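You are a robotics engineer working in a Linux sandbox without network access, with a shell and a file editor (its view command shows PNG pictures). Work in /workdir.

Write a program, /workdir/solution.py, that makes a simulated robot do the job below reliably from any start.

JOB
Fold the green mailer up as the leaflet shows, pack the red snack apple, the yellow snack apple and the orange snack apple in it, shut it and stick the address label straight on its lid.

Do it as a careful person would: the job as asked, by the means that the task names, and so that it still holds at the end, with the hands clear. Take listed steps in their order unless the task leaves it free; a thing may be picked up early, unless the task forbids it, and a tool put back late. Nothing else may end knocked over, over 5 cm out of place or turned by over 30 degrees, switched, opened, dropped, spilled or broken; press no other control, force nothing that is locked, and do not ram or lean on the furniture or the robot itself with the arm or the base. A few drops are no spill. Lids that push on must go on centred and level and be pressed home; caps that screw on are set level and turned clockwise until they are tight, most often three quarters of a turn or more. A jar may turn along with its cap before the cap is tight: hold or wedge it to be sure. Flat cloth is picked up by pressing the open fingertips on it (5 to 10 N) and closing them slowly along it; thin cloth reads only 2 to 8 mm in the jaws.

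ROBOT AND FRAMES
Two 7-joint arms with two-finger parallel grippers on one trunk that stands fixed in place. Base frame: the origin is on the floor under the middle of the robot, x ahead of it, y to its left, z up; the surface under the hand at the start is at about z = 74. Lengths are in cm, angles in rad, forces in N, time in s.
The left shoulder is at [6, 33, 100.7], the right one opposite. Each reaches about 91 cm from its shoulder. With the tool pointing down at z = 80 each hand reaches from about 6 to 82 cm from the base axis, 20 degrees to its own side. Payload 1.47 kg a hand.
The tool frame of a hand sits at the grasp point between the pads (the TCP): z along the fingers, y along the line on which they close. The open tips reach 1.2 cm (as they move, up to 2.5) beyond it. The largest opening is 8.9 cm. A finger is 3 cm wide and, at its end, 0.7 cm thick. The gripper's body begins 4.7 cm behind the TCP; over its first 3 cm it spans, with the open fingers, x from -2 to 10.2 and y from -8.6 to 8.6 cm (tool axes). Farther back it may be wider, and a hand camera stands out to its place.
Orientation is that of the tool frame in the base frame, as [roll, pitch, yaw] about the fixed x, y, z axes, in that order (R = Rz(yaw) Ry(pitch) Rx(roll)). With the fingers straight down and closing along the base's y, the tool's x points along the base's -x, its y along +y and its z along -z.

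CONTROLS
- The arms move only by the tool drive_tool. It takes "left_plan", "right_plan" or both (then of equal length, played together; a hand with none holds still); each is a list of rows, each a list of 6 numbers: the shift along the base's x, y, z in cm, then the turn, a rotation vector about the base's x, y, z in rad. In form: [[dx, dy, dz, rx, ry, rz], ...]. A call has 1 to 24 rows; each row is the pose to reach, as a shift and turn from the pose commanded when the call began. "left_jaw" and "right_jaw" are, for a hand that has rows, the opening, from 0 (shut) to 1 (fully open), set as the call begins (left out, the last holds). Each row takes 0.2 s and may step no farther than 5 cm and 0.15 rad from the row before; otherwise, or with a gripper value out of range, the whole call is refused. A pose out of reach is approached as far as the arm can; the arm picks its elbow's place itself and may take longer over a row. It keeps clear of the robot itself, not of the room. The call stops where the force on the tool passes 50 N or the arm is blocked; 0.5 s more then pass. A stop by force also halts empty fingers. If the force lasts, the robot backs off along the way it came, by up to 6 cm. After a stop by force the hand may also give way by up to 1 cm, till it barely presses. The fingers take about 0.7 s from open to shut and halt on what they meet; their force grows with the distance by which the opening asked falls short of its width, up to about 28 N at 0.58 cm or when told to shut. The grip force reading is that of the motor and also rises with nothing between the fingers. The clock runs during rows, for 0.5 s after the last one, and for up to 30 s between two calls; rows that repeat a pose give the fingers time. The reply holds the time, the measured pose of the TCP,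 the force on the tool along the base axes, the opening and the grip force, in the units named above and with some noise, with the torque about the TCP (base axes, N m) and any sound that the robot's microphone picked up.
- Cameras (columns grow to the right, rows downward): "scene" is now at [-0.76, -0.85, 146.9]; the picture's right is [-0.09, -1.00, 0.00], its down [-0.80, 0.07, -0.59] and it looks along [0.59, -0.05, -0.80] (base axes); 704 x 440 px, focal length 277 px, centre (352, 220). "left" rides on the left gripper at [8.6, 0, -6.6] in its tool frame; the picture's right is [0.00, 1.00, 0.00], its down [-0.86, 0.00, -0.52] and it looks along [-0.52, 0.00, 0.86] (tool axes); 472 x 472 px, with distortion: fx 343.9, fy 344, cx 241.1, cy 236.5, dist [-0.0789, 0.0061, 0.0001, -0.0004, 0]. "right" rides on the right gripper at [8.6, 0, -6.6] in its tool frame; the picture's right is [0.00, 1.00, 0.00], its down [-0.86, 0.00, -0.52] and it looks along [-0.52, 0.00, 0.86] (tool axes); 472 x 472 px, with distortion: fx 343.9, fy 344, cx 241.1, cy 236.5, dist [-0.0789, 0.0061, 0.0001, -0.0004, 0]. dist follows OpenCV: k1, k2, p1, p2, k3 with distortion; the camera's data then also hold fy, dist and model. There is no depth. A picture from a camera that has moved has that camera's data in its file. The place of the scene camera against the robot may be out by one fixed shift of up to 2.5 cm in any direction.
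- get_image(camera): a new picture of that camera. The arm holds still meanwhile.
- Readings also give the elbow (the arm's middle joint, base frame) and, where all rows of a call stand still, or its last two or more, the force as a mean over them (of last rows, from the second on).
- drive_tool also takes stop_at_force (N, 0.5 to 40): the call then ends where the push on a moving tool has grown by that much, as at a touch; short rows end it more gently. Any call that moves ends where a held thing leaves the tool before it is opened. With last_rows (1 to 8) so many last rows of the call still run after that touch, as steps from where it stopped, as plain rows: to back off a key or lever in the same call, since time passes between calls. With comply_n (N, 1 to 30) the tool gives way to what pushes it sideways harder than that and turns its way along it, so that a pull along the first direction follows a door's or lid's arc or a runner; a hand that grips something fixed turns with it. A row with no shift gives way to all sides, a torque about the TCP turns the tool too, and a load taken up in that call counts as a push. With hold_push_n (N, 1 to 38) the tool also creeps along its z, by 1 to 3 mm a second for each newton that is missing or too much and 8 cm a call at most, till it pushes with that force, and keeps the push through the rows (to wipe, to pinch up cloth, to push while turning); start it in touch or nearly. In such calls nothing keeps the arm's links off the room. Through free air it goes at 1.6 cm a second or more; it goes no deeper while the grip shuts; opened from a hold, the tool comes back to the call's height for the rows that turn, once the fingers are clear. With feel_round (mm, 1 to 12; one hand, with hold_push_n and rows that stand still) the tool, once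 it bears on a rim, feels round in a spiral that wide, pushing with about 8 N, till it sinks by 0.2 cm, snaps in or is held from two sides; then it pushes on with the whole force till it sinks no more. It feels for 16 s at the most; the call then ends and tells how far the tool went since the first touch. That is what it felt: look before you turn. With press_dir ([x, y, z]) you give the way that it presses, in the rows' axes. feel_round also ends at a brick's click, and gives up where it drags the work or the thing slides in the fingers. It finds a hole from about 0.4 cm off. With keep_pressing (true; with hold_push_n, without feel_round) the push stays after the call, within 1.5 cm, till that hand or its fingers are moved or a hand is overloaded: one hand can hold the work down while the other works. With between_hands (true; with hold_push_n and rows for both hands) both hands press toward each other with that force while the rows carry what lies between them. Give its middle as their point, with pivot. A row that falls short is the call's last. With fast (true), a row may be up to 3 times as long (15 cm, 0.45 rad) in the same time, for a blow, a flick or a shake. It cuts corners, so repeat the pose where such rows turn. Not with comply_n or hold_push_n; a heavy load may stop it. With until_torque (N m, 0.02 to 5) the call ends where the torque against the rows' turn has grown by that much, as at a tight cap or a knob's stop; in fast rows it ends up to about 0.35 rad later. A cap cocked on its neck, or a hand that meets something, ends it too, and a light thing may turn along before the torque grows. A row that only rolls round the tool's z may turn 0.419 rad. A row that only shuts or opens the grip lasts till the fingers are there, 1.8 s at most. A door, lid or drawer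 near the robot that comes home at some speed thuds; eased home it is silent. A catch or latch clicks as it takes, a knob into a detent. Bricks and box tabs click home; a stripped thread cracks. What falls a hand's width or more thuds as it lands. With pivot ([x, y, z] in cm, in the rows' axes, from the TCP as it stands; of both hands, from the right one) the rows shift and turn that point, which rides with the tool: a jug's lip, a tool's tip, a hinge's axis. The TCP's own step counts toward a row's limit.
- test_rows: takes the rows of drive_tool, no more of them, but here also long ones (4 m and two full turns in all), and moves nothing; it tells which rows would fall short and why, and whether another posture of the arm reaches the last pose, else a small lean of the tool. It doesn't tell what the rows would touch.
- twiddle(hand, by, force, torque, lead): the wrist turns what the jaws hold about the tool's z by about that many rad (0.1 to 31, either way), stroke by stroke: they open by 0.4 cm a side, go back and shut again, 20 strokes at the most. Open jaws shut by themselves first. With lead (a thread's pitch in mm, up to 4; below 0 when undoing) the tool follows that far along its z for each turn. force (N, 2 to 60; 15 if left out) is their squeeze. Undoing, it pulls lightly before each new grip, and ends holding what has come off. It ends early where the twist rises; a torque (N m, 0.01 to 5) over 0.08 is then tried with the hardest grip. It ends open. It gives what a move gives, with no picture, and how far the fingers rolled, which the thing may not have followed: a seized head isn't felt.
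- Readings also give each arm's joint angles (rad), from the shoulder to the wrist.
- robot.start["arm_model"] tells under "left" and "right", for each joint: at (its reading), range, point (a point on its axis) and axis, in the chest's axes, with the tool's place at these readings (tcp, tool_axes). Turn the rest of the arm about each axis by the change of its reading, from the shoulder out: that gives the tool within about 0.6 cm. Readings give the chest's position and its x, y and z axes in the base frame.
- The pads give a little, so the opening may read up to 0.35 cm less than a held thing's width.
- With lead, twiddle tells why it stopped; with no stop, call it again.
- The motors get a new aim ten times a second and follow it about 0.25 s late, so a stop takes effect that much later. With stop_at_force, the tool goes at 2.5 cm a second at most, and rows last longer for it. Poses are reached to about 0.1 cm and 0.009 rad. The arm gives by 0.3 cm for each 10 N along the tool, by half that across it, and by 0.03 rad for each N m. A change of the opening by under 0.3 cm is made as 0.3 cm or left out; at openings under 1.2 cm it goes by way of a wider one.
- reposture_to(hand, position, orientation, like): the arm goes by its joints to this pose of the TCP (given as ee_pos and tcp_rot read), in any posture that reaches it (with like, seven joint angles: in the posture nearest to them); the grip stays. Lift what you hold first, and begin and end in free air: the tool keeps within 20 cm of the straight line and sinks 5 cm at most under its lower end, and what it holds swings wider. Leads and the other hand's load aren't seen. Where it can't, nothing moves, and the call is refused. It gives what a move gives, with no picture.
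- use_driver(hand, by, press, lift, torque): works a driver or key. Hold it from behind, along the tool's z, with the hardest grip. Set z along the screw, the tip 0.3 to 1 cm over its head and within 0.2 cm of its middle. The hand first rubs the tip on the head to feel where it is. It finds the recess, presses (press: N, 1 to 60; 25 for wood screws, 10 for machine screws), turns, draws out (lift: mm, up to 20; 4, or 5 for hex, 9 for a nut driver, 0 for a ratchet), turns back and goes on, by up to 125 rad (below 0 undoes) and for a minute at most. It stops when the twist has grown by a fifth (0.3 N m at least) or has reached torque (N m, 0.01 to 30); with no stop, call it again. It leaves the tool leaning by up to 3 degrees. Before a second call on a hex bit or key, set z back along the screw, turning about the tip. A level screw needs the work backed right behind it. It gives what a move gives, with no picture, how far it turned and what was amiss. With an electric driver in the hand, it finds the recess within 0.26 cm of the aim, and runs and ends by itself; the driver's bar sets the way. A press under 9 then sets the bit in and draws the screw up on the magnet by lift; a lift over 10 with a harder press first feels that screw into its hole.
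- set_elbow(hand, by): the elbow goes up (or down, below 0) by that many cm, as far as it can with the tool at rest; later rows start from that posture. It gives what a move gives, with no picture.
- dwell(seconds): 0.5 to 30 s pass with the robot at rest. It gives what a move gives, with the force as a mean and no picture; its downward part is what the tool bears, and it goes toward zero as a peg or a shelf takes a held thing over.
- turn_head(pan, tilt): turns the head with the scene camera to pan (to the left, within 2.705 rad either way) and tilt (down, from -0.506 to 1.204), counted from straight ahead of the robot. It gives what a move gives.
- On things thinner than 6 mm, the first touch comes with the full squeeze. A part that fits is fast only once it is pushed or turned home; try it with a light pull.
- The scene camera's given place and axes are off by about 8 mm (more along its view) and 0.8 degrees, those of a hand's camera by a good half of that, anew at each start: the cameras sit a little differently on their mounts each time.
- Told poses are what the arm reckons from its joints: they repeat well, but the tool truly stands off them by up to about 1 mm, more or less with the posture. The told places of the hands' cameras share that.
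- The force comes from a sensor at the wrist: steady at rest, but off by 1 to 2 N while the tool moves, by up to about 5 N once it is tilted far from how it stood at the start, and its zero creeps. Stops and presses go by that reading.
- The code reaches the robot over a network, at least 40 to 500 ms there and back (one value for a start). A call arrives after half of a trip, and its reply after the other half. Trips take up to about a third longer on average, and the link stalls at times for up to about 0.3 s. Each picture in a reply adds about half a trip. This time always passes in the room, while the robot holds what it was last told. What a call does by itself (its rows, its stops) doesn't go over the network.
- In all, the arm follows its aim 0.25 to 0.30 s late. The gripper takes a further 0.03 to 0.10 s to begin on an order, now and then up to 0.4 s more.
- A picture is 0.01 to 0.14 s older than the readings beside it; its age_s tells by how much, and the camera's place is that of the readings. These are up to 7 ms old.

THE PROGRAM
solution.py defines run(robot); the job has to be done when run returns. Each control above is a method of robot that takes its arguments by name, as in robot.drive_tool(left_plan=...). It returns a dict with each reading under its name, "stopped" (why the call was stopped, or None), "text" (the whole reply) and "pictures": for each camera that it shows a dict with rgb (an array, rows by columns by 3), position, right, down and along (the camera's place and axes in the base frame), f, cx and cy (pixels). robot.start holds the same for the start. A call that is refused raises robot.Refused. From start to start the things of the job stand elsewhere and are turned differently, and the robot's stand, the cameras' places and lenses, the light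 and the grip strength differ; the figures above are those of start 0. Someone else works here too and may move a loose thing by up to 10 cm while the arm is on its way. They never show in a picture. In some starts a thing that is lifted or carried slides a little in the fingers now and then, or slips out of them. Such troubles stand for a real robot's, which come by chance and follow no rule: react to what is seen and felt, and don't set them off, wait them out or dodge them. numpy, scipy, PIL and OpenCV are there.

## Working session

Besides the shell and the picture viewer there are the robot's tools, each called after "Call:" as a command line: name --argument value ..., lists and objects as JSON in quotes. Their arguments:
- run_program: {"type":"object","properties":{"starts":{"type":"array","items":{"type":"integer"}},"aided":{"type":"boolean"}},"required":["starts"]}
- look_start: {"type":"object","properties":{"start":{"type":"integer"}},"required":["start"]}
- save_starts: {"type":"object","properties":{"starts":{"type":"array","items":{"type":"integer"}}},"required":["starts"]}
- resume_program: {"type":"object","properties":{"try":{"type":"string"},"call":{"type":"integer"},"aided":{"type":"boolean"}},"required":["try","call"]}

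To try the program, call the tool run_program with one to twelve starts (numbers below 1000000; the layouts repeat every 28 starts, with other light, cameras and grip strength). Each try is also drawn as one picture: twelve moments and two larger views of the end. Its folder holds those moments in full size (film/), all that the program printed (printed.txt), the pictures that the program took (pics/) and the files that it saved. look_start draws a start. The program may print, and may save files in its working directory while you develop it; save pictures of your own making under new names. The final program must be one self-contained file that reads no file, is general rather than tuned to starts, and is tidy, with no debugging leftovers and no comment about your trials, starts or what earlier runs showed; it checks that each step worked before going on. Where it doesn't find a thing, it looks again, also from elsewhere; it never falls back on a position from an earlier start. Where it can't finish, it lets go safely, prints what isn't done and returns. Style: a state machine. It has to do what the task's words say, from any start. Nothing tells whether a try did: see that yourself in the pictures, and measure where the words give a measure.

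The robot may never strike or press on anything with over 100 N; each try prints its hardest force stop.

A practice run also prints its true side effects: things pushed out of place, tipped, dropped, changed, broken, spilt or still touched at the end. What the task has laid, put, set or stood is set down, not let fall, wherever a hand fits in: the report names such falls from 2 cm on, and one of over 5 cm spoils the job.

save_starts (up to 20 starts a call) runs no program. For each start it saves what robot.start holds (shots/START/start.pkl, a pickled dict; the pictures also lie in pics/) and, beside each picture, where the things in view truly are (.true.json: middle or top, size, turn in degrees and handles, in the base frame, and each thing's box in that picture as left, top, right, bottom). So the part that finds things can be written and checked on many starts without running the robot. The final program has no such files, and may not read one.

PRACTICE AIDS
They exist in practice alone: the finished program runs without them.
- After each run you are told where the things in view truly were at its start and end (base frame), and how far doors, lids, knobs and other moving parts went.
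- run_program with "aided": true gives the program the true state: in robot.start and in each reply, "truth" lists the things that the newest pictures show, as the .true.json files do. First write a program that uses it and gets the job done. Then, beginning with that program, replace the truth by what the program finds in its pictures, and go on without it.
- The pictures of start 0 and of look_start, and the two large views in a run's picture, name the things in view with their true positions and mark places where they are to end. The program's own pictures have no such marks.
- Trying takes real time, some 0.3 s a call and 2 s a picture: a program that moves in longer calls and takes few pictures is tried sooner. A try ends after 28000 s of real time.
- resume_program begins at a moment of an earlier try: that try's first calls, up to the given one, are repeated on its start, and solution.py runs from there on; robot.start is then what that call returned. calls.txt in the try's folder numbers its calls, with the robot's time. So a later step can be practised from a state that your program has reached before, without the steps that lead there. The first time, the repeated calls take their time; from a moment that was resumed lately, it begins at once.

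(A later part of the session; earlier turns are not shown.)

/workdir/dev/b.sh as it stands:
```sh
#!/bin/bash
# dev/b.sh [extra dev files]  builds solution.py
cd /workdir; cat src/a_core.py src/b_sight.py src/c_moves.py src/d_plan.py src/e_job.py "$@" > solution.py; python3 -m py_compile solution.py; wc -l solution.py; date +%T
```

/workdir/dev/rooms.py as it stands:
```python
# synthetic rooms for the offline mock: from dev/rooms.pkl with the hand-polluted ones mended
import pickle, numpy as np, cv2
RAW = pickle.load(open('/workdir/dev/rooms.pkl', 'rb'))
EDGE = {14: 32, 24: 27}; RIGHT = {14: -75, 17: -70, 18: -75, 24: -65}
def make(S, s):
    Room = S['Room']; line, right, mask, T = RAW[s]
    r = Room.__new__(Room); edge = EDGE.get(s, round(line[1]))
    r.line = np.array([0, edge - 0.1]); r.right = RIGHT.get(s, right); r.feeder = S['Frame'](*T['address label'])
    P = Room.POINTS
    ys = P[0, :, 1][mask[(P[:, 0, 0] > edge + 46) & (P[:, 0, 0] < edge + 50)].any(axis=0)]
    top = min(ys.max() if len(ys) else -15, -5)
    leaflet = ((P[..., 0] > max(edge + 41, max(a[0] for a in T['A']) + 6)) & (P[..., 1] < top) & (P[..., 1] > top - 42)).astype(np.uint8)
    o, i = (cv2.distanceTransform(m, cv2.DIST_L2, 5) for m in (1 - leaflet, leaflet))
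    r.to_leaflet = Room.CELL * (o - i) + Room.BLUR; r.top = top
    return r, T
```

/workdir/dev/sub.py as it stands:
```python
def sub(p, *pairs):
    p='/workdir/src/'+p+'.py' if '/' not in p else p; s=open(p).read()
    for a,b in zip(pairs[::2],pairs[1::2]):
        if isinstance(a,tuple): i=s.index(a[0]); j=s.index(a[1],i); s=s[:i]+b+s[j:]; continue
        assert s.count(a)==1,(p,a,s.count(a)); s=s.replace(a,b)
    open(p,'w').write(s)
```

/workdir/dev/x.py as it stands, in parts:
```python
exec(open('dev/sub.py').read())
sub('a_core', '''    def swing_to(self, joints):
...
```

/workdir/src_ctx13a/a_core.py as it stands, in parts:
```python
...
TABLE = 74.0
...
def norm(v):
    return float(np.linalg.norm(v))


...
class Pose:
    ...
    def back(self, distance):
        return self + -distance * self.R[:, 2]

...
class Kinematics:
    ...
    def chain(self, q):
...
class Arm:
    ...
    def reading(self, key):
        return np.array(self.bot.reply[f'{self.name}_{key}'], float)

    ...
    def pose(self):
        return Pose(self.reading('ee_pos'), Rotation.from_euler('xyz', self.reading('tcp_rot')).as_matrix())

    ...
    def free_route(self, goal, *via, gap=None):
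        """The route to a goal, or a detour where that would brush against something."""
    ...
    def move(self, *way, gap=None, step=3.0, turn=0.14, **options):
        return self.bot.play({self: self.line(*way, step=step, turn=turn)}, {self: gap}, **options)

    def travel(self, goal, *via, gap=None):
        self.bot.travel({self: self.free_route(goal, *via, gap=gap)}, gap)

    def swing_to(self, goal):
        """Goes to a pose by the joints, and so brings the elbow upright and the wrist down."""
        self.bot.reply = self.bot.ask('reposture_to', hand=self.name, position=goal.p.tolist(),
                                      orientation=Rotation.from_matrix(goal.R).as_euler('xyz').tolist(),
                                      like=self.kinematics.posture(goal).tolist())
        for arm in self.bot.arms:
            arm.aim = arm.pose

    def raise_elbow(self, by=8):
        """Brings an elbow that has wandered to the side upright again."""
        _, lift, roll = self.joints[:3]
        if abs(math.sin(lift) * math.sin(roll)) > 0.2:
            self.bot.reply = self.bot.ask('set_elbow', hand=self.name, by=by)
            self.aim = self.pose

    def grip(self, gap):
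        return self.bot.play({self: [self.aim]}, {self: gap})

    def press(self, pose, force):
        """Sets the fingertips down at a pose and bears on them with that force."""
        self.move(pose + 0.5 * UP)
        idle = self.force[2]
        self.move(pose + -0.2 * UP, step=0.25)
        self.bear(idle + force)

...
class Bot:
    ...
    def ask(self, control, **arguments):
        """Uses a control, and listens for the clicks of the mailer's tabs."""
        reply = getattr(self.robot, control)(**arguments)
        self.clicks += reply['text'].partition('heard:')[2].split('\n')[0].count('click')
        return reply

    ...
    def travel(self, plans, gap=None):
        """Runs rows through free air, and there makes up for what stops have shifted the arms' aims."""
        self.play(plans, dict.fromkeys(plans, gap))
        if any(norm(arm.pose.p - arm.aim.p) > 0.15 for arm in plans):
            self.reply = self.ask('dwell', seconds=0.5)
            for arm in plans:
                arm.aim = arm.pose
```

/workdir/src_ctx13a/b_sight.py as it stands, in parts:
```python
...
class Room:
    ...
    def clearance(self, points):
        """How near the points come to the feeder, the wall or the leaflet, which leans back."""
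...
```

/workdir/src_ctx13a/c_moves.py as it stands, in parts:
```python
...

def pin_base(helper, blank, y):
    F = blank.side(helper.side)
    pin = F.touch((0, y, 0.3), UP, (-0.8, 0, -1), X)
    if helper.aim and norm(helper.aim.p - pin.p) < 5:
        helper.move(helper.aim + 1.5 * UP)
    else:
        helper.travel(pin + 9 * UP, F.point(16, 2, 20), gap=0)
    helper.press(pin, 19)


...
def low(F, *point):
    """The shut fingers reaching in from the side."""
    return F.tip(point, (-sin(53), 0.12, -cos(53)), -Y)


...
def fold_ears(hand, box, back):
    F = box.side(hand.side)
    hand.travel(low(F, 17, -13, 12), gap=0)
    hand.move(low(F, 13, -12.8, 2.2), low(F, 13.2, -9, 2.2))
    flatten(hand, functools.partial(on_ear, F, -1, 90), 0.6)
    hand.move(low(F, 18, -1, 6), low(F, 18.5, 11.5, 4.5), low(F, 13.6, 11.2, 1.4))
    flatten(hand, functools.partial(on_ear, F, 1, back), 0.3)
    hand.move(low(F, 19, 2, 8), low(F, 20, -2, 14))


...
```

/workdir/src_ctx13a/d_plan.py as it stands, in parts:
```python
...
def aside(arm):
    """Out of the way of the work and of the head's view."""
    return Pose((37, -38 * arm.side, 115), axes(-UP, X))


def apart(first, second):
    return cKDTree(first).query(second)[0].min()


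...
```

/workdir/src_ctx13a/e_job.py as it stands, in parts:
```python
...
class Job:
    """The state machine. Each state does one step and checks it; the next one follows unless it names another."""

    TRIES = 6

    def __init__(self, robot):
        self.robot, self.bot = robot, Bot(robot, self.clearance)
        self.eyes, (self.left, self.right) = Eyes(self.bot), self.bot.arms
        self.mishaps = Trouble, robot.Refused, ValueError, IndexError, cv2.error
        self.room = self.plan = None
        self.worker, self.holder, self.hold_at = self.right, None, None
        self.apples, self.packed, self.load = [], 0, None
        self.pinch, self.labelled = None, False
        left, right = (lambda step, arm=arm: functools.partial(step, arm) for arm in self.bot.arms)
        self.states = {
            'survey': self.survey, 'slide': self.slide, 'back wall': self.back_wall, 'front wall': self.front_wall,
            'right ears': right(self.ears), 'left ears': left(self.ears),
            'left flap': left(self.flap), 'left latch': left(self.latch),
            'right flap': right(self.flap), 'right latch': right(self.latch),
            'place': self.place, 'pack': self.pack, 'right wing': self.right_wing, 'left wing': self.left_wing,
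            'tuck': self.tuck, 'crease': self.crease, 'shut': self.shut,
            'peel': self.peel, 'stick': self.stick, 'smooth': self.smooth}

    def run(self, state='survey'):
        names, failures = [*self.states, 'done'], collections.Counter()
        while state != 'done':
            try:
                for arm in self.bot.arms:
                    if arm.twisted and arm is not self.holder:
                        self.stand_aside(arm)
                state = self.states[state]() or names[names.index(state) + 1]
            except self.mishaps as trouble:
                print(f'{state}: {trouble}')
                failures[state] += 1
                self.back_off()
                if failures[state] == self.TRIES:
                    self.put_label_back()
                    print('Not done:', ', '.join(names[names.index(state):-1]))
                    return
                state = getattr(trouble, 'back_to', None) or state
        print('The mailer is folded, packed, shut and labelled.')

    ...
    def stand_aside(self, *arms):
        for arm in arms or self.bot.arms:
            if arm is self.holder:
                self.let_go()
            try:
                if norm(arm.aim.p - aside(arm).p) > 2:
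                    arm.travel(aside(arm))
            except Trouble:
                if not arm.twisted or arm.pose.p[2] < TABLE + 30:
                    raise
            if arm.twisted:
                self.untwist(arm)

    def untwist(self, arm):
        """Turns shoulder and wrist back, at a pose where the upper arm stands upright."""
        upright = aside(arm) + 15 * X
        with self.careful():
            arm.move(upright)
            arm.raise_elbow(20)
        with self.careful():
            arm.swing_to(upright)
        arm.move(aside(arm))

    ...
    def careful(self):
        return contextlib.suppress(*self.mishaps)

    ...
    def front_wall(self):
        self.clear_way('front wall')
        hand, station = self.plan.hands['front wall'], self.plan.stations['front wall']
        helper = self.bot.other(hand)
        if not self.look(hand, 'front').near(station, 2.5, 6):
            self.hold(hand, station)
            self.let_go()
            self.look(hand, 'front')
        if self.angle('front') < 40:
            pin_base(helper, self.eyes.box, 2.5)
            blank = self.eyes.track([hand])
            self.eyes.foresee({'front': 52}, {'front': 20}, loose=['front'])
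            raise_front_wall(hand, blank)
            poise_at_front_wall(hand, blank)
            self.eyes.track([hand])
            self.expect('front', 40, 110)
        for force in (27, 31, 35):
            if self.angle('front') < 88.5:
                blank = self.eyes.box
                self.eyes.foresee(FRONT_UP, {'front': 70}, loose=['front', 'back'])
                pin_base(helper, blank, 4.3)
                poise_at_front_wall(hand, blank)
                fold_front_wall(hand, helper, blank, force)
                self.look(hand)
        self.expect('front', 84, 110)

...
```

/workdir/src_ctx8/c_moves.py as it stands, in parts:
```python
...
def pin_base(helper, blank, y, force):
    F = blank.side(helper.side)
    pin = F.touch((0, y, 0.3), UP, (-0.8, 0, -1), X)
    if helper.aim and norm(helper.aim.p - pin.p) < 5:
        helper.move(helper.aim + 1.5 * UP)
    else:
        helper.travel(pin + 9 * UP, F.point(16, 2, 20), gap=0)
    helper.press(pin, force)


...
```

View /workdir/dev/m.png

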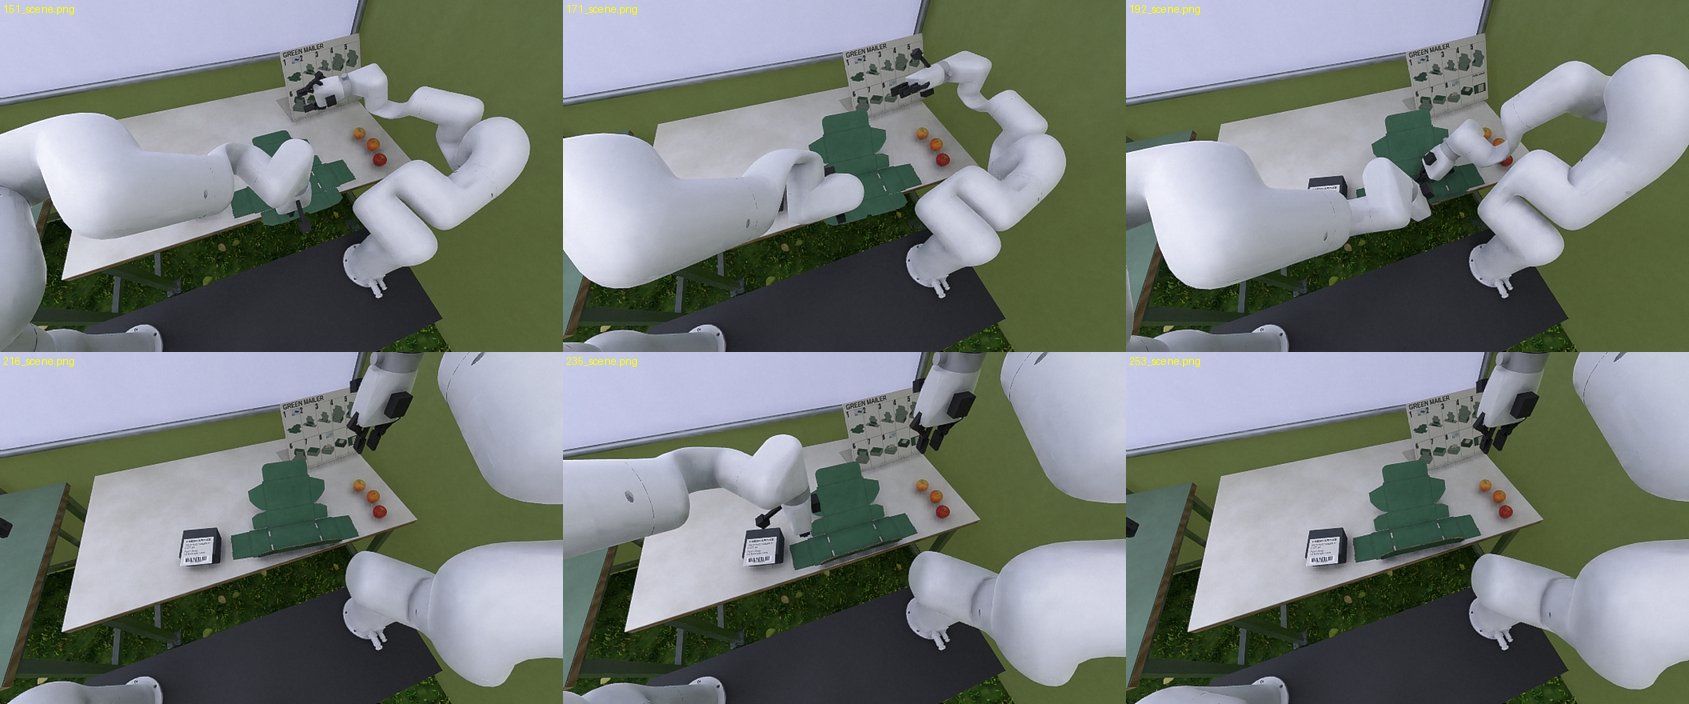

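```bash
cd /workdir; cat dev/sub.py; grep -n "elbow" dev/mock.py dev/mock2.py; cat dev/mockall.sh; nproc; cat > /tmp/ch.py <<'EOF'
exec(open('dev/sub.py').read())
sub('a_core', """    def travel(self, goal, *via, gap=None):
        self.bot.travel({self: self.free_route(goal, *via, gap=gap)}, gap)
""", """    def travel(self, goal, *via, gap=None):
        self.mind_elbow()
        self.bot.travel({self: self.free_route(goal, *via, gap=gap)}, gap)
""")
sub('a_core', """    def grip(self, gap):
        return self.bot.play""", """    def mind_elbow(self):
        \"\"\"Keeps the elbow away from the wall.\"\"\"
        if self.bot.clearance(self, self.reading('elbow')[None]) < 20:
            self.raise_elbow(20)

    def grip(self, gap):
        return self.bot.play""")
sub('a_core', """            for arm in plans:
                arm.aim = arm.pose
""", """            for arm in plans:
                arm.aim = arm.pose
        for arm in plans:
            arm.mind_elbow()
""")
sub('c_moves', "def pin_base(helper, blank, y):", "def pin_base(helper, blank, y, force=19):")
sub('c_moves', "helper.press(pin, 19)", "helper.press(pin, force)")
sub('c_moves', "low(F, 13.6, 11.2, 1.4)", "low(F, 14.1, 11.2, 1.4)")
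sub('e_job', "TRIES = 6", "TRIES = 8")
sub('e_job', "        self.pinch, self.labelled = None, False\n", "        self.pinch, self.labelled, self.failures = None, False, collections.Counter()\n")
sub('e_job', "names, failures = [*self.states, 'done'], collections.Counter()", "names = [*self.states, 'done']")
sub('e_job', "                failures[state] += 1", "                self.failures[state] += 1")
sub('e_job', "if failures[state] == self.TRIES", "if self.failures[state] == self.TRIES")
sub('e_job', "pin_base(helper, blank, 4.3)", "pin_base(helper, blank, 4.3, max(19 - 3 * self.failures['front wall'], 13))")
sub('e_job', """            try:
                if norm(arm.aim.p - aside(arm).p) > 2:
                    arm.travel(aside(arm))
            except Trouble:
                if not arm.twisted or arm.pose.p[2] < TABLE + 30:
                    raise
            if arm.twisted:
                self.untwist(arm)
""", """            twisted = arm.twisted
            goal = upright(arm) if twisted else aside(arm)
            try:
                if norm(arm.aim.p - goal.p) > 2:
                    arm.travel(goal)
            except Trouble:
                if not arm.twisted or arm.pose.p[2] < TABLE + 30:
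                    raise
            if twisted or arm.twisted:
                self.untwist(arm)
""")
sub('e_job', """        \"\"\"Turns shoulder and wrist back, at a pose where the upper arm stands upright.\"\"\"
        upright = aside(arm) + 15 * X
        with self.careful():
            arm.move(upright)
            arm.raise_elbow(20)
        with self.careful():
            arm.swing_to(upright)
""", """        \"\"\"Turns shoulder and wrist back.\"\"\"
        with self.careful():
            arm.move(upright(arm))
            arm.raise_elbow(20)
        with self.careful():
            arm.swing_to(upright(arm))
""")
sub('d_plan', """def apart(first, second):""", """def upright(arm):
    \"\"\"A pose in free air at which the upper arm stands upright.\"\"\"
    return aside(arm) + 15 * X


def apart(first, second):""")
EOF
python3 /tmp/ch.py; diff -r src src_ctx13a | head -120; grep -n "upright" src/*.py
```

```text
def sub(p, *pairs):
    p='/workdir/src/'+p+'.py' if '/' not in p else p; s=open(p).read()
    for a,b in zip(pairs[::2],pairs[1::2]):
        if isinstance(a,tuple): i=s.index(a[0]); j=s.index(a[1],i); s=s[:i]+b+s[j:]; continue
        assert s.count(a)==1,(p,a,s.count(a)); s=s.replace(a,b)
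    open(p,'w').write(s)
dev/mock2.py:26:        def set_elbow(m, hand, by): return m.rep()
#!/bin/bash
cd /workdir; (python3 dev/mock2.py $(seq 0 2 27) > /tmp/m0.txt 2>&1 & python3 dev/mock2.py $(seq 1 2 27) > /tmp/m1.txt 2>&1; wait)
cat /tmp/m0.txt /tmp/m1.txt | sed -E 's/^ +back wall.*(close.*)/     \1/; s/: sim.*parks/ parks/; s/ cpu.*//' | tr -s ' ' | tr '\n' ' ' | sed 's/== /\n/g' | cut -c1-260; echo
2
diff -r src/a_core.py src_ctx13a/a_core.py
332d331
<         self.mind_elbow()
350,354d348
<     def mind_elbow(self):
<         """Keeps the elbow away from the wall."""
<         if self.bot.clearance(self, self.reading('elbow')[None]) < 20:
<             self.raise_elbow(20)
< 
431,432d424
<         for arm in plans:
<             arm.mind_elbow()
diff -r src/c_moves.py src_ctx13a/c_moves.py
107c107
< def pin_base(helper, blank, y, force=19):
---
> def pin_base(helper, blank, y):
114c114
<     helper.press(pin, force)
---
>     helper.press(pin, 19)
230c230
<     hand.move(low(F, 18, -1, 6), low(F, 18.5, 11.5, 4.5), low(F, 14.1, 11.2, 1.4))
---
>     hand.move(low(F, 18, -1, 6), low(F, 18.5, 11.5, 4.5), low(F, 13.6, 11.2, 1.4))
diff -r src/d_plan.py src_ctx13a/d_plan.py
42,46d41
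< def upright(arm):
<     """A pose in free air at which the upper arm stands upright."""
<     return aside(arm) + 15 * X
< 
< 
diff -r src/e_job.py src_ctx13a/e_job.py
8c8
<     TRIES = 8
---
>     TRIES = 6
17c17
<         self.pinch, self.labelled, self.failures = None, False, collections.Counter()
---
>         self.pinch, self.labelled = None, False
29c29
<         names = [*self.states, 'done']
---
>         names, failures = [*self.states, 'done'], collections.Counter()
38c38
<                 self.failures[state] += 1
---
>                 failures[state] += 1
40c40
<                 if self.failures[state] == self.TRIES:
---
>                 if failures[state] == self.TRIES:
62,63d61
<             twisted = arm.twisted
<             goal = upright(arm) if twisted else aside(arm)
65,66c63,64
<                 if norm(arm.aim.p - goal.p) > 2:
<                     arm.travel(goal)
---
>                 if norm(arm.aim.p - aside(arm).p) > 2:
>                     arm.travel(aside(arm))
70c68
<             if twisted or arm.twisted:
---
>             if arm.twisted:
74c72,73
<         """Turns shoulder and wrist back."""
---
>         """Turns shoulder and wrist back, at a pose where the upper arm stands upright."""
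>         upright = aside(arm) + 15 * X
76c75
<             arm.move(upright(arm))
---
>             arm.move(upright)
79c78
<             arm.swing_to(upright(arm))
---
>             arm.swing_to(upright)
382c381
<                 pin_base(helper, blank, 4.3, max(19 - 3 * self.failures['front wall'], 13))
---
>                 pin_base(helper, blank, 4.3)
src/a_core.py:191:        """Damped steps toward the goal that also bring the elbow upright."""
src/a_core.py:199:            upright = -0.4 * q[2] * np.eye(7)[2] * (left > 3)
src/a_core.py:200:            dq = inverse @ error + upright - inverse @ (J @ upright)
src/a_core.py:336:        """Goes to a pose by the joints, and so brings the elbow upright and the wrist down."""
src/a_core.py:344:        """Brings an elbow that has wandered to the side upright again."""
src/c_moves.py:189:    """Brings the back wall upright, presses the base down and keeps the lid out of the side flap's way."""
src/c_moves.py:263:    A flap that has sprung back lies like a roof over the ears; then the outer finger leads and sets it upright."""
src/c_moves.py:371:    """Pinches the folded wing flat against the upright lid."""
src/d_plan.py:42:def upright(arm):
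src/d_plan.py:43:    """A pose in free air at which the upper arm stands upright."""
src/e_job.py:63:            goal = upright(arm) if twisted else aside(arm)
src/e_job.py:76:            arm.move(upright(arm))
src/e_job.py:79:            arm.swing_to(upright(arm))
```

```bash
cd /workdir; cat > /tmp/ch.py <<'EOF'
exec(open('dev/sub.py').read())
sub('d_plan', """def upright(arm):
    \"\"\"A pose in free air at which the upper arm stands upright.\"\"\"""", """def turning_place(arm):
    \"\"\"A pose in free air at which the upper arm stands upright, so that the shoulder can turn.\"\"\"""")
s=open('src/e_job.py').read().replace('upright(arm)','turning_place(arm)'); open('src/e_job.py','w').write(s)
sub('a_core', """            self.bot.reply = self.bot.ask('set_elbow', hand=self.name, by=by)
            self.aim = self.pose
""", """            with contextlib.suppress(self.bot.robot.Refused):
                self.bot.reply = self.bot.ask('set_elbow', hand=self.name, by=by)
                self.aim = self.pose
""")
EOF
python3 /tmp/ch.py; sed -n 1,60p dev/mock2.py; grep -n "def rep" -A14 dev/mock.py
```

```text
# whole-job kinematic mock: python3 dev/mock2.py [-v] starts...
import sys, time, pickle, traceback, collections; sys.path.insert(0, 'dev')
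import rooms, numpy as np
from scipy.spatial.transform import Rotation
np.set_printoptions(precision=1, suppress=True, linewidth=170)
SRC = ''.join(open(f'src/{n}.py').read() for n in ('a_core', 'b_sight', 'c_moves', 'd_plan', 'e_job'))
VERB = '-v' in sys.argv
def one(s):
    S = {}; exec(compile(SRC, 'sol', 'exec'), S)
    Pose, spin, tb, hp, apart = S['Pose'], S['spin'], S['turn_between'], S['hand_points'], S['apart']
    room, T = rooms.make(S, s); st = pickle.load(open(f'shots/{s}/start.pkl', 'rb')); H = ('left', 'right')
    inside = []; apples = [np.array(a[:2]) for a in T['A']]; warns = collections.OrderedDict(); times = collections.OrderedDict()
    class Mock:
        class Refused(Exception): pass
        def __init__(m):
            m.start = st; m.K = {h: S['Kinematics'](st['arm_model'][h], np.array(st['chest position'])) for h in H}
            m.P = {h: Pose(st[h + '_ee_pos'], Rotation.from_euler('xyz', st[h + '_tcp_rot']).as_matrix()) for h in H}
            m.q = {h: np.array(st[h + '_joint angles']) for h in H}; m.gap = {h: 8.89 for h in H}; m.t = 0; m.n = 0; m.pics = 0; m.held = {}
        def rep(m):
            d = {'time': round(m.t, 1), 'stopped': None, 'text': ''}
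            for h in H: d.update({h + '_ee_pos': m.P[h].p, h + '_tcp_rot': Rotation.from_matrix(m.P[h].R).as_euler('xyz'), h + '_wrist_force': [0, 0, 0], h + '_finger_gap': m.gap[h], h + '_joint angles': m.q[h].copy()})
            return d
        def reposture_to(m, hand, position, orientation, like):
            m.P[hand] = Pose(position, Rotation.from_euler('xyz', orientation).as_matrix()); m.q[hand] = np.array(like); return m.rep()
        def dwell(m, seconds): return m.rep()
        def set_elbow(m, hand, by): return m.rep()
        def drive_tool(m, **kw):
            m.n += 1; P0 = dict(m.P); names = [f.name for f in traceback.extract_stack() if f.filename == 'sol']
            where = '/'.join(n for n in names if n not in ('run', 'play', 'ask', 'move', '<lambda>', 'grip', 'approach', 'ready', 'together'))
            if 'bear' in names: return m.rep()
            n = max(len(kw.get(h + '_plan', [])) for h in H); assert n <= 24
            def warn(k, v): 
                key = (where, k); warns[key] = min(warns.get(key, 99), v)
            for h in H:
                if h + '_jaw' in kw:
                    g = kw[h + '_jaw'] * 8.89
                    if g == 0:
                        if 'take_apple' in names:
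                            i = int(np.argmin([np.linalg.norm(a - m.P[h].p[:2]) for a in apples])); m.held[h] = m.P[h].R.T @ (np.r_[apples.pop(i), 76.65] - m.P[h].p); g = 5.2
                        elif 'grip_lid' in names: g = .3
                        elif 'grip_wing' in names: g = .69
                        elif 'latch_side' in names: g = .93; job.bot.clicks += 1
                    elif h in m.held:
                        a = (m.P[h].p + m.P[h].R @ m.held.pop(h))[:2]
                        if 'park' not in names: inside.append(a)
                        if 'park' in names: apples.append(a); print('     parked', a) if VERB else 0; m.parks = getattr(m, 'parks', 0) + 1
                    m.gap[h] = g
            for i in range(n):
                for h in H:
                    if h + '_plan' not in kw: continue
                    r = np.array(kw[h + '_plan'][i]); p = Pose(P0[h].p + r[:3], spin(r[3:]) @ P0[h].R)
                    assert np.linalg.norm(p.p - m.P[h].p) <= 5.0001 and np.linalg.norm(tb(m.P[h].R, p.R)) <= .15001, ('row too long', where, i)
                    m.P[h] = p; q, e = m.K[h].refine(p, m.q[h], 5); m.q[h] = q
                    if e > .02: warn(h[0] + ' IK', -e)
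                    if '-q' in sys.argv and 'slide' in names and h == 'left': print(m.n, where[-30:], p.p, p.R[:, 0], q, round(e, 3))
                    if q[5] < .1: warn(h[0] + ' J6', q[5])
                    if abs(q[6]) > 2.98: warn(h[0] + ' J7', -abs(q[6]))
                    if abs(q[4]) > 2.9: warn(h[0] + ' J5', -abs(q[4]))
                    pts = hp(p, m.gap[h]); c = m.K[h].chain(q)[1][3:, 1].min() - 7 - room.right + 10
                    if c < 3: warn(h[0] + ' wall', c)
11:    def rep(s):
12-        d = {'time': round(s.t, 1), 'stopped': None, 'text': '', 'chest position': [0, 0, 100.7], 'truth': []}
13-        for h in s.P:
14-            d.update({h + '_ee_pos': s.P[h].p, h + '_tcp_rot': Rotation.from_matrix(s.P[h].R).as_euler('xyz'), h + '_wrist_force': [0, 0, 13], h + '_moment': [0, 0, 0],
15-                      h + '_finger_gap': max(s.gap[h], 0.3), h + '_joint angles': s.q[h].copy()})
16-        return d
17-    def dwell(s, seconds): return s.rep()
18-    def get_image(s, camera): return {'text': '', 'truth': [], 'pictures': {}}
19-    def drive_tool(s, **kw):
20-        s.n += 1; out = []; P0 = dict(s.P); st = {h: [] for h in s.P}; near = 99
21-        n = max(len(kw.get(h + '_plan', [])) for h in s.P)
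22-        for i in range(n):
23-            for h in s.P:
24-                if h + '_plan' not in kw: continue
25-                r = np.array(kw[h + '_plan'][i]); p = Pose(P0[h].p + r[:3], spin(r[3:]) @ P0[h].R)
```

```bash
cd /workdir; python3 - <<'EOF'
s=open('dev/mock2.py').read()
s=s.replace("h + '_joint angles': m.q[h].copy()})","h + '_joint angles': m.q[h].copy(), h + '_elbow': m.K[h].chain(m.q[h])[1][3]})")
open('dev/mock2.py','w').write(s)
EOF
time dev/mockall.sh
```

```text
0 parks 3  close(48,-8,-100)  shut/look/lookout/travel/travel: r mailer 1.28  stick/lay_label/dab: hands 3.69  stick/lay_label: hands 3.60 
2 parks 2  close(48,-8,-100)  shut/look/lookout/travel/travel: r mailer 1.28  stick/lay_label/dab: hands 3.69  stick/lay_label: hands 3.60 
4 parks 1  close(48,-8,-100)  shut/look/lookout/travel/travel: r mailer 1.28  stick/lay_label/dab: hands 3.69  stick/lay_label: hands 3.60 
6 parks 2  close(48,-8,-100)  shut/look/lookout/travel/travel: r mailer 1.28  stick/lay_label/dab: hands 3.69  stick/lay_label: hands 3.60 
8 parks 3  close(48,-2,-100)  shut/look/lookout/travel/travel: r mailer 1.28  stick/lay_label/dab: hands 3.60  stick/lay_label: hands 3.44 
10 parks 2  close(48,-8,-100)  shut/look/lookout/travel/travel: r mailer 1.28  stick/lay_label/dab: hands 3.69  stick/lay_label: hands 3.60 
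12 parks 2  close(48,-8,-100)  shut/look/lookout/travel/travel: r mailer 1.28  stick/lay_label/dab: hands 3.69  stick/lay_label: hands 3.60 
14 parks 1  close(45,-18,-100)  shut/look/lookout/travel/travel: r mailer 1.28  stick/lay_label/dab: hands 3.86  stick/lay_label: hands 3.71 
16 parks 2  close(45,-18,-100)  shut/look/lookout/travel/travel: r mailer 1.28  stick/lay_label/dab: hands 3.86  stick/lay_label: hands 3.71 
18 parks 3  close(48,-12,-100)  shut/look/lookout/travel/travel: r mailer 1.28  stick/lay_label/dab: hands 3.69  stick/lay_label: hands 3.60  stick/lay_label: l room 0.54 
20 parks 3  close(48,-8,-100)  shut/look/lookout/travel/travel: r mailer 1.28  stick/lay_label/dab: hands 3.69  stick/lay_label: hands 3.60 
22 parks 3  close(48,-8,-100)  shut/look/lookout/travel/travel: r mailer 1.28  stick/lay_label/dab: hands 3.69  stick/lay_label: hands 3.60 
24 parks 2  close(45,-18,-100)  shut/look/lookout/travel/travel: r mailer 1.28  stick/lay_label/dab: hands 3.86  stick/lay_label: hands 3.71 
26 parks 2  close(48,-8,-100)  shut/look/lookout/travel/travel: r mailer 1.28  stick/lay_label/dab: hands 3.69  stick/lay_label: hands 3.60 
1 parks 1  close(48,-8,-100)  shut/look/lookout/travel/travel: r mailer 1.28  stick/lay_label/dab: hands 3.69  stick/lay_label: hands 3.60 
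3 parks 1  close(48,-8,-100)  shut/look/lookout/travel/travel: r mailer 1.28  stick/lay_label/dab: hands 3.69  stick/lay_label: hands 3.60 
5 parks 3  close(48,-8,-100)  shut/look/lookout/travel/travel: r mailer 1.28  stick/lay_label/dab: hands 3.69  stick/lay_label: hands 3.60 
7 parks 2  close(48,-8,-100)  shut/look/lookout/travel/travel: r mailer 1.28  stick/lay_label/dab: hands 3.69  stick/lay_label: hands 3.60 
9 parks 3  close(49,-6,-100)  shut/look/lookout/travel/travel: r mailer 1.28  stick/lay_label/dab: hands 3.69  stick/lay_label: hands 3.60 
11 parks 1  close(48,-8,-100)  shut/look/lookout/travel/travel: r mailer 1.28  stick/lay_label/dab: hands 3.69  stick/lay_label: hands 3.60 
13 parks 2  close(48,-8,-100)  shut/look/lookout/travel/travel: r mailer 1.28  stick/lay_label/dab: hands 3.69  stick/lay_label: hands 3.60 
15 parks 2  close(49,-6,-100)  shut/look/lookout/travel/travel: r mailer 1.28  stick/lay_label/dab: hands 3.69  stick/lay_label: hands 3.60 
17 parks 1  close(48,-8,-100)  shut/look/lookout/travel/travel: r mailer 1.28  stick/lay_label/dab: hands 3.69  stick/lay_label: hands 3.60 
19 parks 2  close(48,-8,-100)  shut/look/lookout/travel/travel: r mailer 1.28  stick/lay_label/dab: hands 3.69  stick/lay_label: hands 3.60 
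21 parks 3  close(48,-8,-100)  shut/look/lookout/travel/travel: r mailer 1.28  stick/lay_label/dab: hands 3.69  stick/lay_label: hands 3.60 
23 parks 2  close(48,-8,-100)  shut/look/lookout/travel/travel: r mailer 1.28  stick/lay_label/dab: hands 3.69  stick/lay_label: hands 3.60 
25 parks 2  close(48,-8,-100)  shut/look/lookout/travel/travel: r mailer 1.28  stick/lay_label/dab: hands 3.69  stick/lay_label: hands 3.60 
27 parks 3  close(48,-8,-100)  shut/look/lookout/travel/travel: r mailer 1.28  stick/lay_label/dab: hands 3.69  stick/lay_label: hands 3.60 

real	9m9.629s
user	17m57.859s
sys	0m0.698s
```

```bash
cd /workdir; rm -rf src_ctx14a; cp -r src src_ctx14a; cp solution.py solution_ctx13a.py.bak; echo 'DEV_TRIES = None' > dev/r.py; dev/b.sh dev/log.py dev/r.py; wc -l solution.py
```

```text
2523 solution.py
01:23:48
2523 solution.py
```

Call:
run_program --starts '[176,177,170,173,183,188,181,186,169,190,191,180]'

```text
start 176: the program ran to its end; ended at 1150 s after 580 calls; force stops 0; side effects: none; picture: runs/067_start176/film.png
truly, at the start (base frame, cm): green mailer middle [50.8, 8.8, 74.1], turned -95.0 degrees; snack apple middle [42.3, -13.4, 76.6], turned -105.0 degrees; green mailer inside top [51.2, 8.8, 74.3], turned -95.0 degrees; snack apple middle [50.6, -23.7, 76.6], turned 142.0 degrees; snack apple middle [69.3, -23.0, 76.6], turned 130.0 degrees; address label middle [67.6, 39.3, 81.5], turned -124.0 degrees; green mailer left back ear middle [61.1, 20.6, 74.1], turned to 0.0 degrees (shut 90.0, open 0.0); green mailer left outer wall middle [52.0, 22.6, 74.1], turned to -0.0 degrees (shut 90.0, open 0.0); green mailer left wall top middle [52.4, 26.4, 74.1], turned to 0.0 degrees (shut 90.0, open 0.0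); green mailer left inner wall middle [52.7, 30.1, 74.1], turned to 0.0 degrees (shut 90.0, open 0.0); green mailer left lid wing middle [70.3, 18.9, 74.1], turned to 0.0 degrees (shut 90.0, open 0.0); green mailer back wall middle [60.2, 8.0, 74.1], turned to -0.0 degrees (shut 90.0, open 0.0); label feeder middle [70.4, 37.4, 77.7], turned -124.0 degrees; green mailer left front ear middle [42.7, 22.2, 74.1], turned to -0.0 degrees (shut 90.0, open 0.0); green mailer lid middle [69.3, 7.2, 74.1], turned to -0.0 degrees (shut 90.0, open 0.0); green mailer front wall middle [41.5, 9.6, 74.1], turned to 0.0 degrees (shut 90.0, open 0.0)
truly, at the end (base frame, cm): address label middle [48.1, -3.3, 81.0], turned -102.0 degrees; green mailer right wall top middle [46.3, -11.2, 81.1], turned to 90.1 degrees (shut 90.0, open 0.0)
truly, parts that move: green mailer left back ear turns from 90 (shut) to 0 (open) degrees: 0 at the start, 0 to 172 on the way, 89.5 at the end; green mailer left outer wall turns from 90 (shut) to 0 (open) degrees: -0 at the start, -0 to 90.5 on the way, 89.7 at the end; green mailer left wall top turns from 90 (shut) to 0 (open) degrees: 0 at the start, 0 to 99 on the way, 81.7 at the end; green mailer left inner wall turns from 90 (shut) to 0 (open) degrees: 0 at the start, 0 to 109.2 on the way, 97.7 at the end; green mailer left lid wing turns from 90 (shut) to 0 (open) degrees: 0 at the start, -1.8 to 172 on the way, 94 at the end; green mailer back wall turns from 90 (shut) to 0 (open) degrees: -0 at the start, -0.8 to 121.8 on the way, 90.8 at the end; green mailer left front ear turns from 90 (shut) to 0 (open) degrees: -0 at the start, -78.8 to 172 on the way, 89.5 at the end; green mailer lid turns from 90 (shut) to 0 (open) degrees: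 -0 at the start, -1.6 to 91.5 on the way, 91.5 at the end
The mailer is folded, packed, shut and labelled.

start 177: the program ran to its end; ended at 982 s after 585 calls; force stops 0; side effects: none; picture: runs/067_start177/film.png
truly, at the start (base frame, cm): green mailer middle [54.5, 8.8, 74.1], turned -102.0 degrees; snack apple middle [47.5, -33.2, 76.5], turned 149.0 degrees; green mailer inside top [54.9, 8.7, 74.3], turned -102.0 degrees; snack apple middle [63.2, -27.5, 76.6], turned -23.0 degrees; snack apple middle [69.9, -16.4, 76.6], turned -100.0 degrees; address label middle [60.2, 43.2, 81.5], turned -122.0 degrees; green mailer right inner wall middle [49.9, -12.0, 74.1], turned to 0.0 degrees (shut 90.0, open 0.0); green mailer right wall top middle [50.7, -8.4, 74.1], turned to 0.0 degrees (shut 90.0, open 0.0); green mailer front wall middle [45.4, 10.8, 74.1], turned to 0.0 degrees (shut 90.0, open 0.0); green mailer left front ear middle [48.2, 23.1, 74.1], turned to -0.0 degrees (shut 90.0, open 0.0); green mailer right outer wall middle [51.5, -4.7, 74.1], turned to -0.0 degrees (shut 90.0, open 0.0); green mailer right front ear middle [42.8, -1.6, 74.1], turned to -0.0 degrees (shut 90.0, open 0.0); green mailer left outer wall middle [57.5, 22.2, 74.1], turned to -0.0 degrees (shut 90.0, open 0.0); green mailer left wall top middle [58.3, 25.9, 74.1], turned to 0.0 degrees (shut 90.0, open 0.0); green mailer right back ear middle [60.8, -5.5, 74.1], turned to 0.0 degrees (shut 90.0, open 0.0); green mailer left inner wall middle [59.1, 29.6, 74.1], turned to 0.0 degrees (shut 90.0, open 0.0)
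truly, at the end (base frame, cm): address label middle [49.3, -7.1, 81.0], turned -102.0 degrees; green mailer right wall top middle [47.6, -15.0, 81.1], turned to 88.1 degrees (shut 90.0, open 0.0); green mailer right outer wall middle [47.6, -15.3, 77.6], turned to 89.6 degrees (shut 90.0, open 0.0)
truly, parts that move: green mailer right inner wall turns from 90 (shut) to 0 (open) degrees: 0 at the start, 0 to 109.2 on the way, 91.3 at the end; green mailer right wall top turns from 90 (shut) to 0 (open) degrees: 0 at the start, 0 to 99.7 on the way, 88.1 at the end; green mailer front wall turns from 90 (shut) to 0 (open) degrees: 0 at the start, -4.1 to 161.7 on the way, 89.4 at the end; green mailer left front ear turns from 90 (shut) to 0 (open) degrees: -0 at the start, -78.8 to 172 on the way, 89.5 at the end; green mailer right outer wall turns from 90 (shut) to 0 (open) degrees: -0 at the start, -0 to 90.4 on the way, 89.6 at the end; green mailer right front ear turns from 90 (shut) to 0 (open) degrees: -0 at the start, -78.8 to 172 on the way, 89.5 at the end; green mailer left outer wall turns from 90 (shut) to 0 (open) degrees: -0 at the start, -0 to 90.4 on the way, 89.7 at the end; green mailer left wall top turns from 90 (shut) to 0 (open) degrees: 0 at the start, -0.1 to 99 on the way, 82.2 at the end
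The mailer is folded, packed, shut and labelled.

start 170: the program ran to its end; ended at 1013 s after 578 calls; force stops 0; side effects: none; picture: runs/067_start170/film.png
truly, at the start (base frame, cm): green mailer middle [46.7, 5.4, 74.1], turned -102.0 degrees; snack apple middle [56.3, -20.4, 76.5], turned -96.0 degrees; green mailer inside top [47.1, 5.4, 74.3], turned -102.0 degrees; snack apple middle [39.7, -33.9, 76.6], turned 71.0 degrees; snack apple middle [66.0, -25.4, 76.6], turned 25.0 degrees; address label middle [55.3, 37.2, 81.5], turned -70.0 degrees; green mailer left front ear middle [40.3, 19.7, 74.1], turned to -0.0 degrees (shut 90.0, open 0.0); green mailer left outer wall middle [49.6, 18.9, 74.1], turned to -0.0 degrees (shut 90.0, open 0.0); green mailer front wall middle [37.6, 7.4, 74.1], turned to 0.0 degrees (shut 90.0, open 0.0); green mailer left wall top middle [50.3, 22.7, 74.1], turned to 0.0 degrees (shut 90.0, open 0.0); green mailer left inner wall middle [51.1, 26.3, 74.1], turned to 0.0 degrees (shut 90.0, open 0.0); green mailer left back ear middle [58.3, 15.9, 74.1], turned to 0.0 degrees (shut 90.0, open 0.0); green mailer back wall middle [55.9, 3.5, 74.1], turned to -0.0 degrees (shut 90.0, open 0.0); green mailer right front ear middle [35.1, -5.0, 74.1], turned to -0.0 degrees (shut 90.0, open 0.0); green mailer right outer wall middle [43.9, -8.1, 74.1], turned to -0.0 degrees (shut 90.0, open 0.0); green mailer left lid wing middle [67.3, 13.1, 74.1], turned to 0.0 degrees (shut 90.0, open 0.0)
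truly, at the end (base frame, cm): address label middle [47.6, -9.6, 81.0], turned -101.0 degrees; green mailer right wall top middle [45.8, -17.6, 81.1], turned to 88.7 degrees (shut 90.0, open 0.0); label feeder middle [58.4, 38.4, 77.7], turned -70.0 degrees; green mailer right outer wall middle [45.8, -17.9, 77.6], turned to 89.6 degrees (shut 90.0, open 0.0); green mailer right lid wing middle [46.2, -16.7, 78.2], turned to 93.7 degrees (shut 90.0, open 0.0); green mailer right inner wall middle [45.9, -17.2, 77.7], turned to 90.7 degrees (shut 90.0, open 0.0)
truly, parts that move: green mailer left front ear turns from 90 (shut) to 0 (open) degrees: -0 at the start, -78.8 to 172 on the way, 89.5 at the end; green mailer left outer wall turns from 90 (shut) to 0 (open) degrees: -0 at the start, -0 to 90.6 on the way, 89.6 at the end; green mailer front wall turns from 90 (shut) to 0 (open) degrees: 0 at the start, -3.8 to 161.7 on the way, 89.4 at the end; green mailer left wall top turns from 90 (shut) to 0 (open) degrees: 0 at the start, 0 to 98.7 on the way, 84.1 at the end; green mailer left inner wall turns from 90 (shut) to 0 (open) degrees: 0 at the start, 0 to 109 on the way, 95.3 at the end; green mailer left back ear turns from 90 (shut) to 0 (open) degrees: 0 at the start, 0 to 172 on the way, 89.5 at the end; green mailer back wall turns from 90 (shut) to 0 (open) degrees: -0 at the start, -0.6 to 121.4 on the way, 90.8 at the end; green mailer right front ear turns from 90 (shut) to 0 (open) degrees: -0 at the start, -78.8 to 172 on the way, 89.5 at the end
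The mailer is folded, packed, shut and labelled.

start 173: the program ran to its end; ended at 1117 s after 572 calls; force stops 0; side effects: none; picture: runs/067_start173/film.png
truly, at the start (base frame, cm): green mailer middle [48.0, 0.6, 74.1], turned -100.0 degrees; snack apple middle [61.3, -31.2, 76.5], turned -174.0 degrees; green mailer inside top [48.4, 0.5, 74.3], turned -100.0 degrees; snack apple middle [60.8, -19.5, 76.6], turned 10.0 degrees; snack apple middle [39.1, -28.8, 76.6], turned 54.0 degrees; address label middle [64.3, 38.0, 81.5], turned -124.0 degrees; green mailer left front ear middle [41.1, 14.6, 74.1], turned to -0.0 degrees (shut 90.0, open 0.0); green mailer left outer wall middle [50.4, 14.2, 74.1], turned to -0.0 degrees (shut 90.0, open 0.0); green mailer left wall top middle [51.0, 17.9, 74.1], turned to 0.0 degrees (shut 90.0, open 0.0); green mailer front wall middle [38.9, 2.2, 74.1], turned to 0.0 degrees (shut 90.0, open 0.0); green mailer left inner wall middle [51.7, 21.6, 74.1], turned to 0.0 degrees (shut 90.0, open 0.0); green mailer left back ear middle [59.3, 11.5, 74.1], turned to 0.0 degrees (shut 90.0, open 0.0); green mailer back wall middle [57.3, -1.0, 74.1], turned to -0.0 degrees (shut 90.0, open 0.0); green mailer right inner wall middle [44.4, -20.4, 74.1], turned to 0.0 degrees (shut 90.0, open 0.0); green mailer right wall top middle [45.1, -16.8, 74.1], turned to 0.0 degrees (shut 90.0, open 0.0); green mailer right front ear middle [36.8, -10.3, 74.1], turned to -0.0 degrees (shut 90.0, open 0.0)
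truly, at the end (base frame, cm): address label middle [47.8, -9.7, 81.0], turned -100.0 degrees; green mailer right wall top middle [46.3, -17.8, 81.1], turned to 90.2 degrees (shut 90.0, open 0.0); green mailer right outer wall middle [46.2, -18.1, 77.6], turned to 89.6 degrees (shut 90.0, open 0.0); green mailer right lid wing middle [46.6, -16.8, 78.3], turned to 94.6 degrees (shut 90.0, open 0.0); green mailer right inner wall middle [46.4, -17.4, 77.7], turned to 89.2 degrees (shut 90.0, open 0.0)
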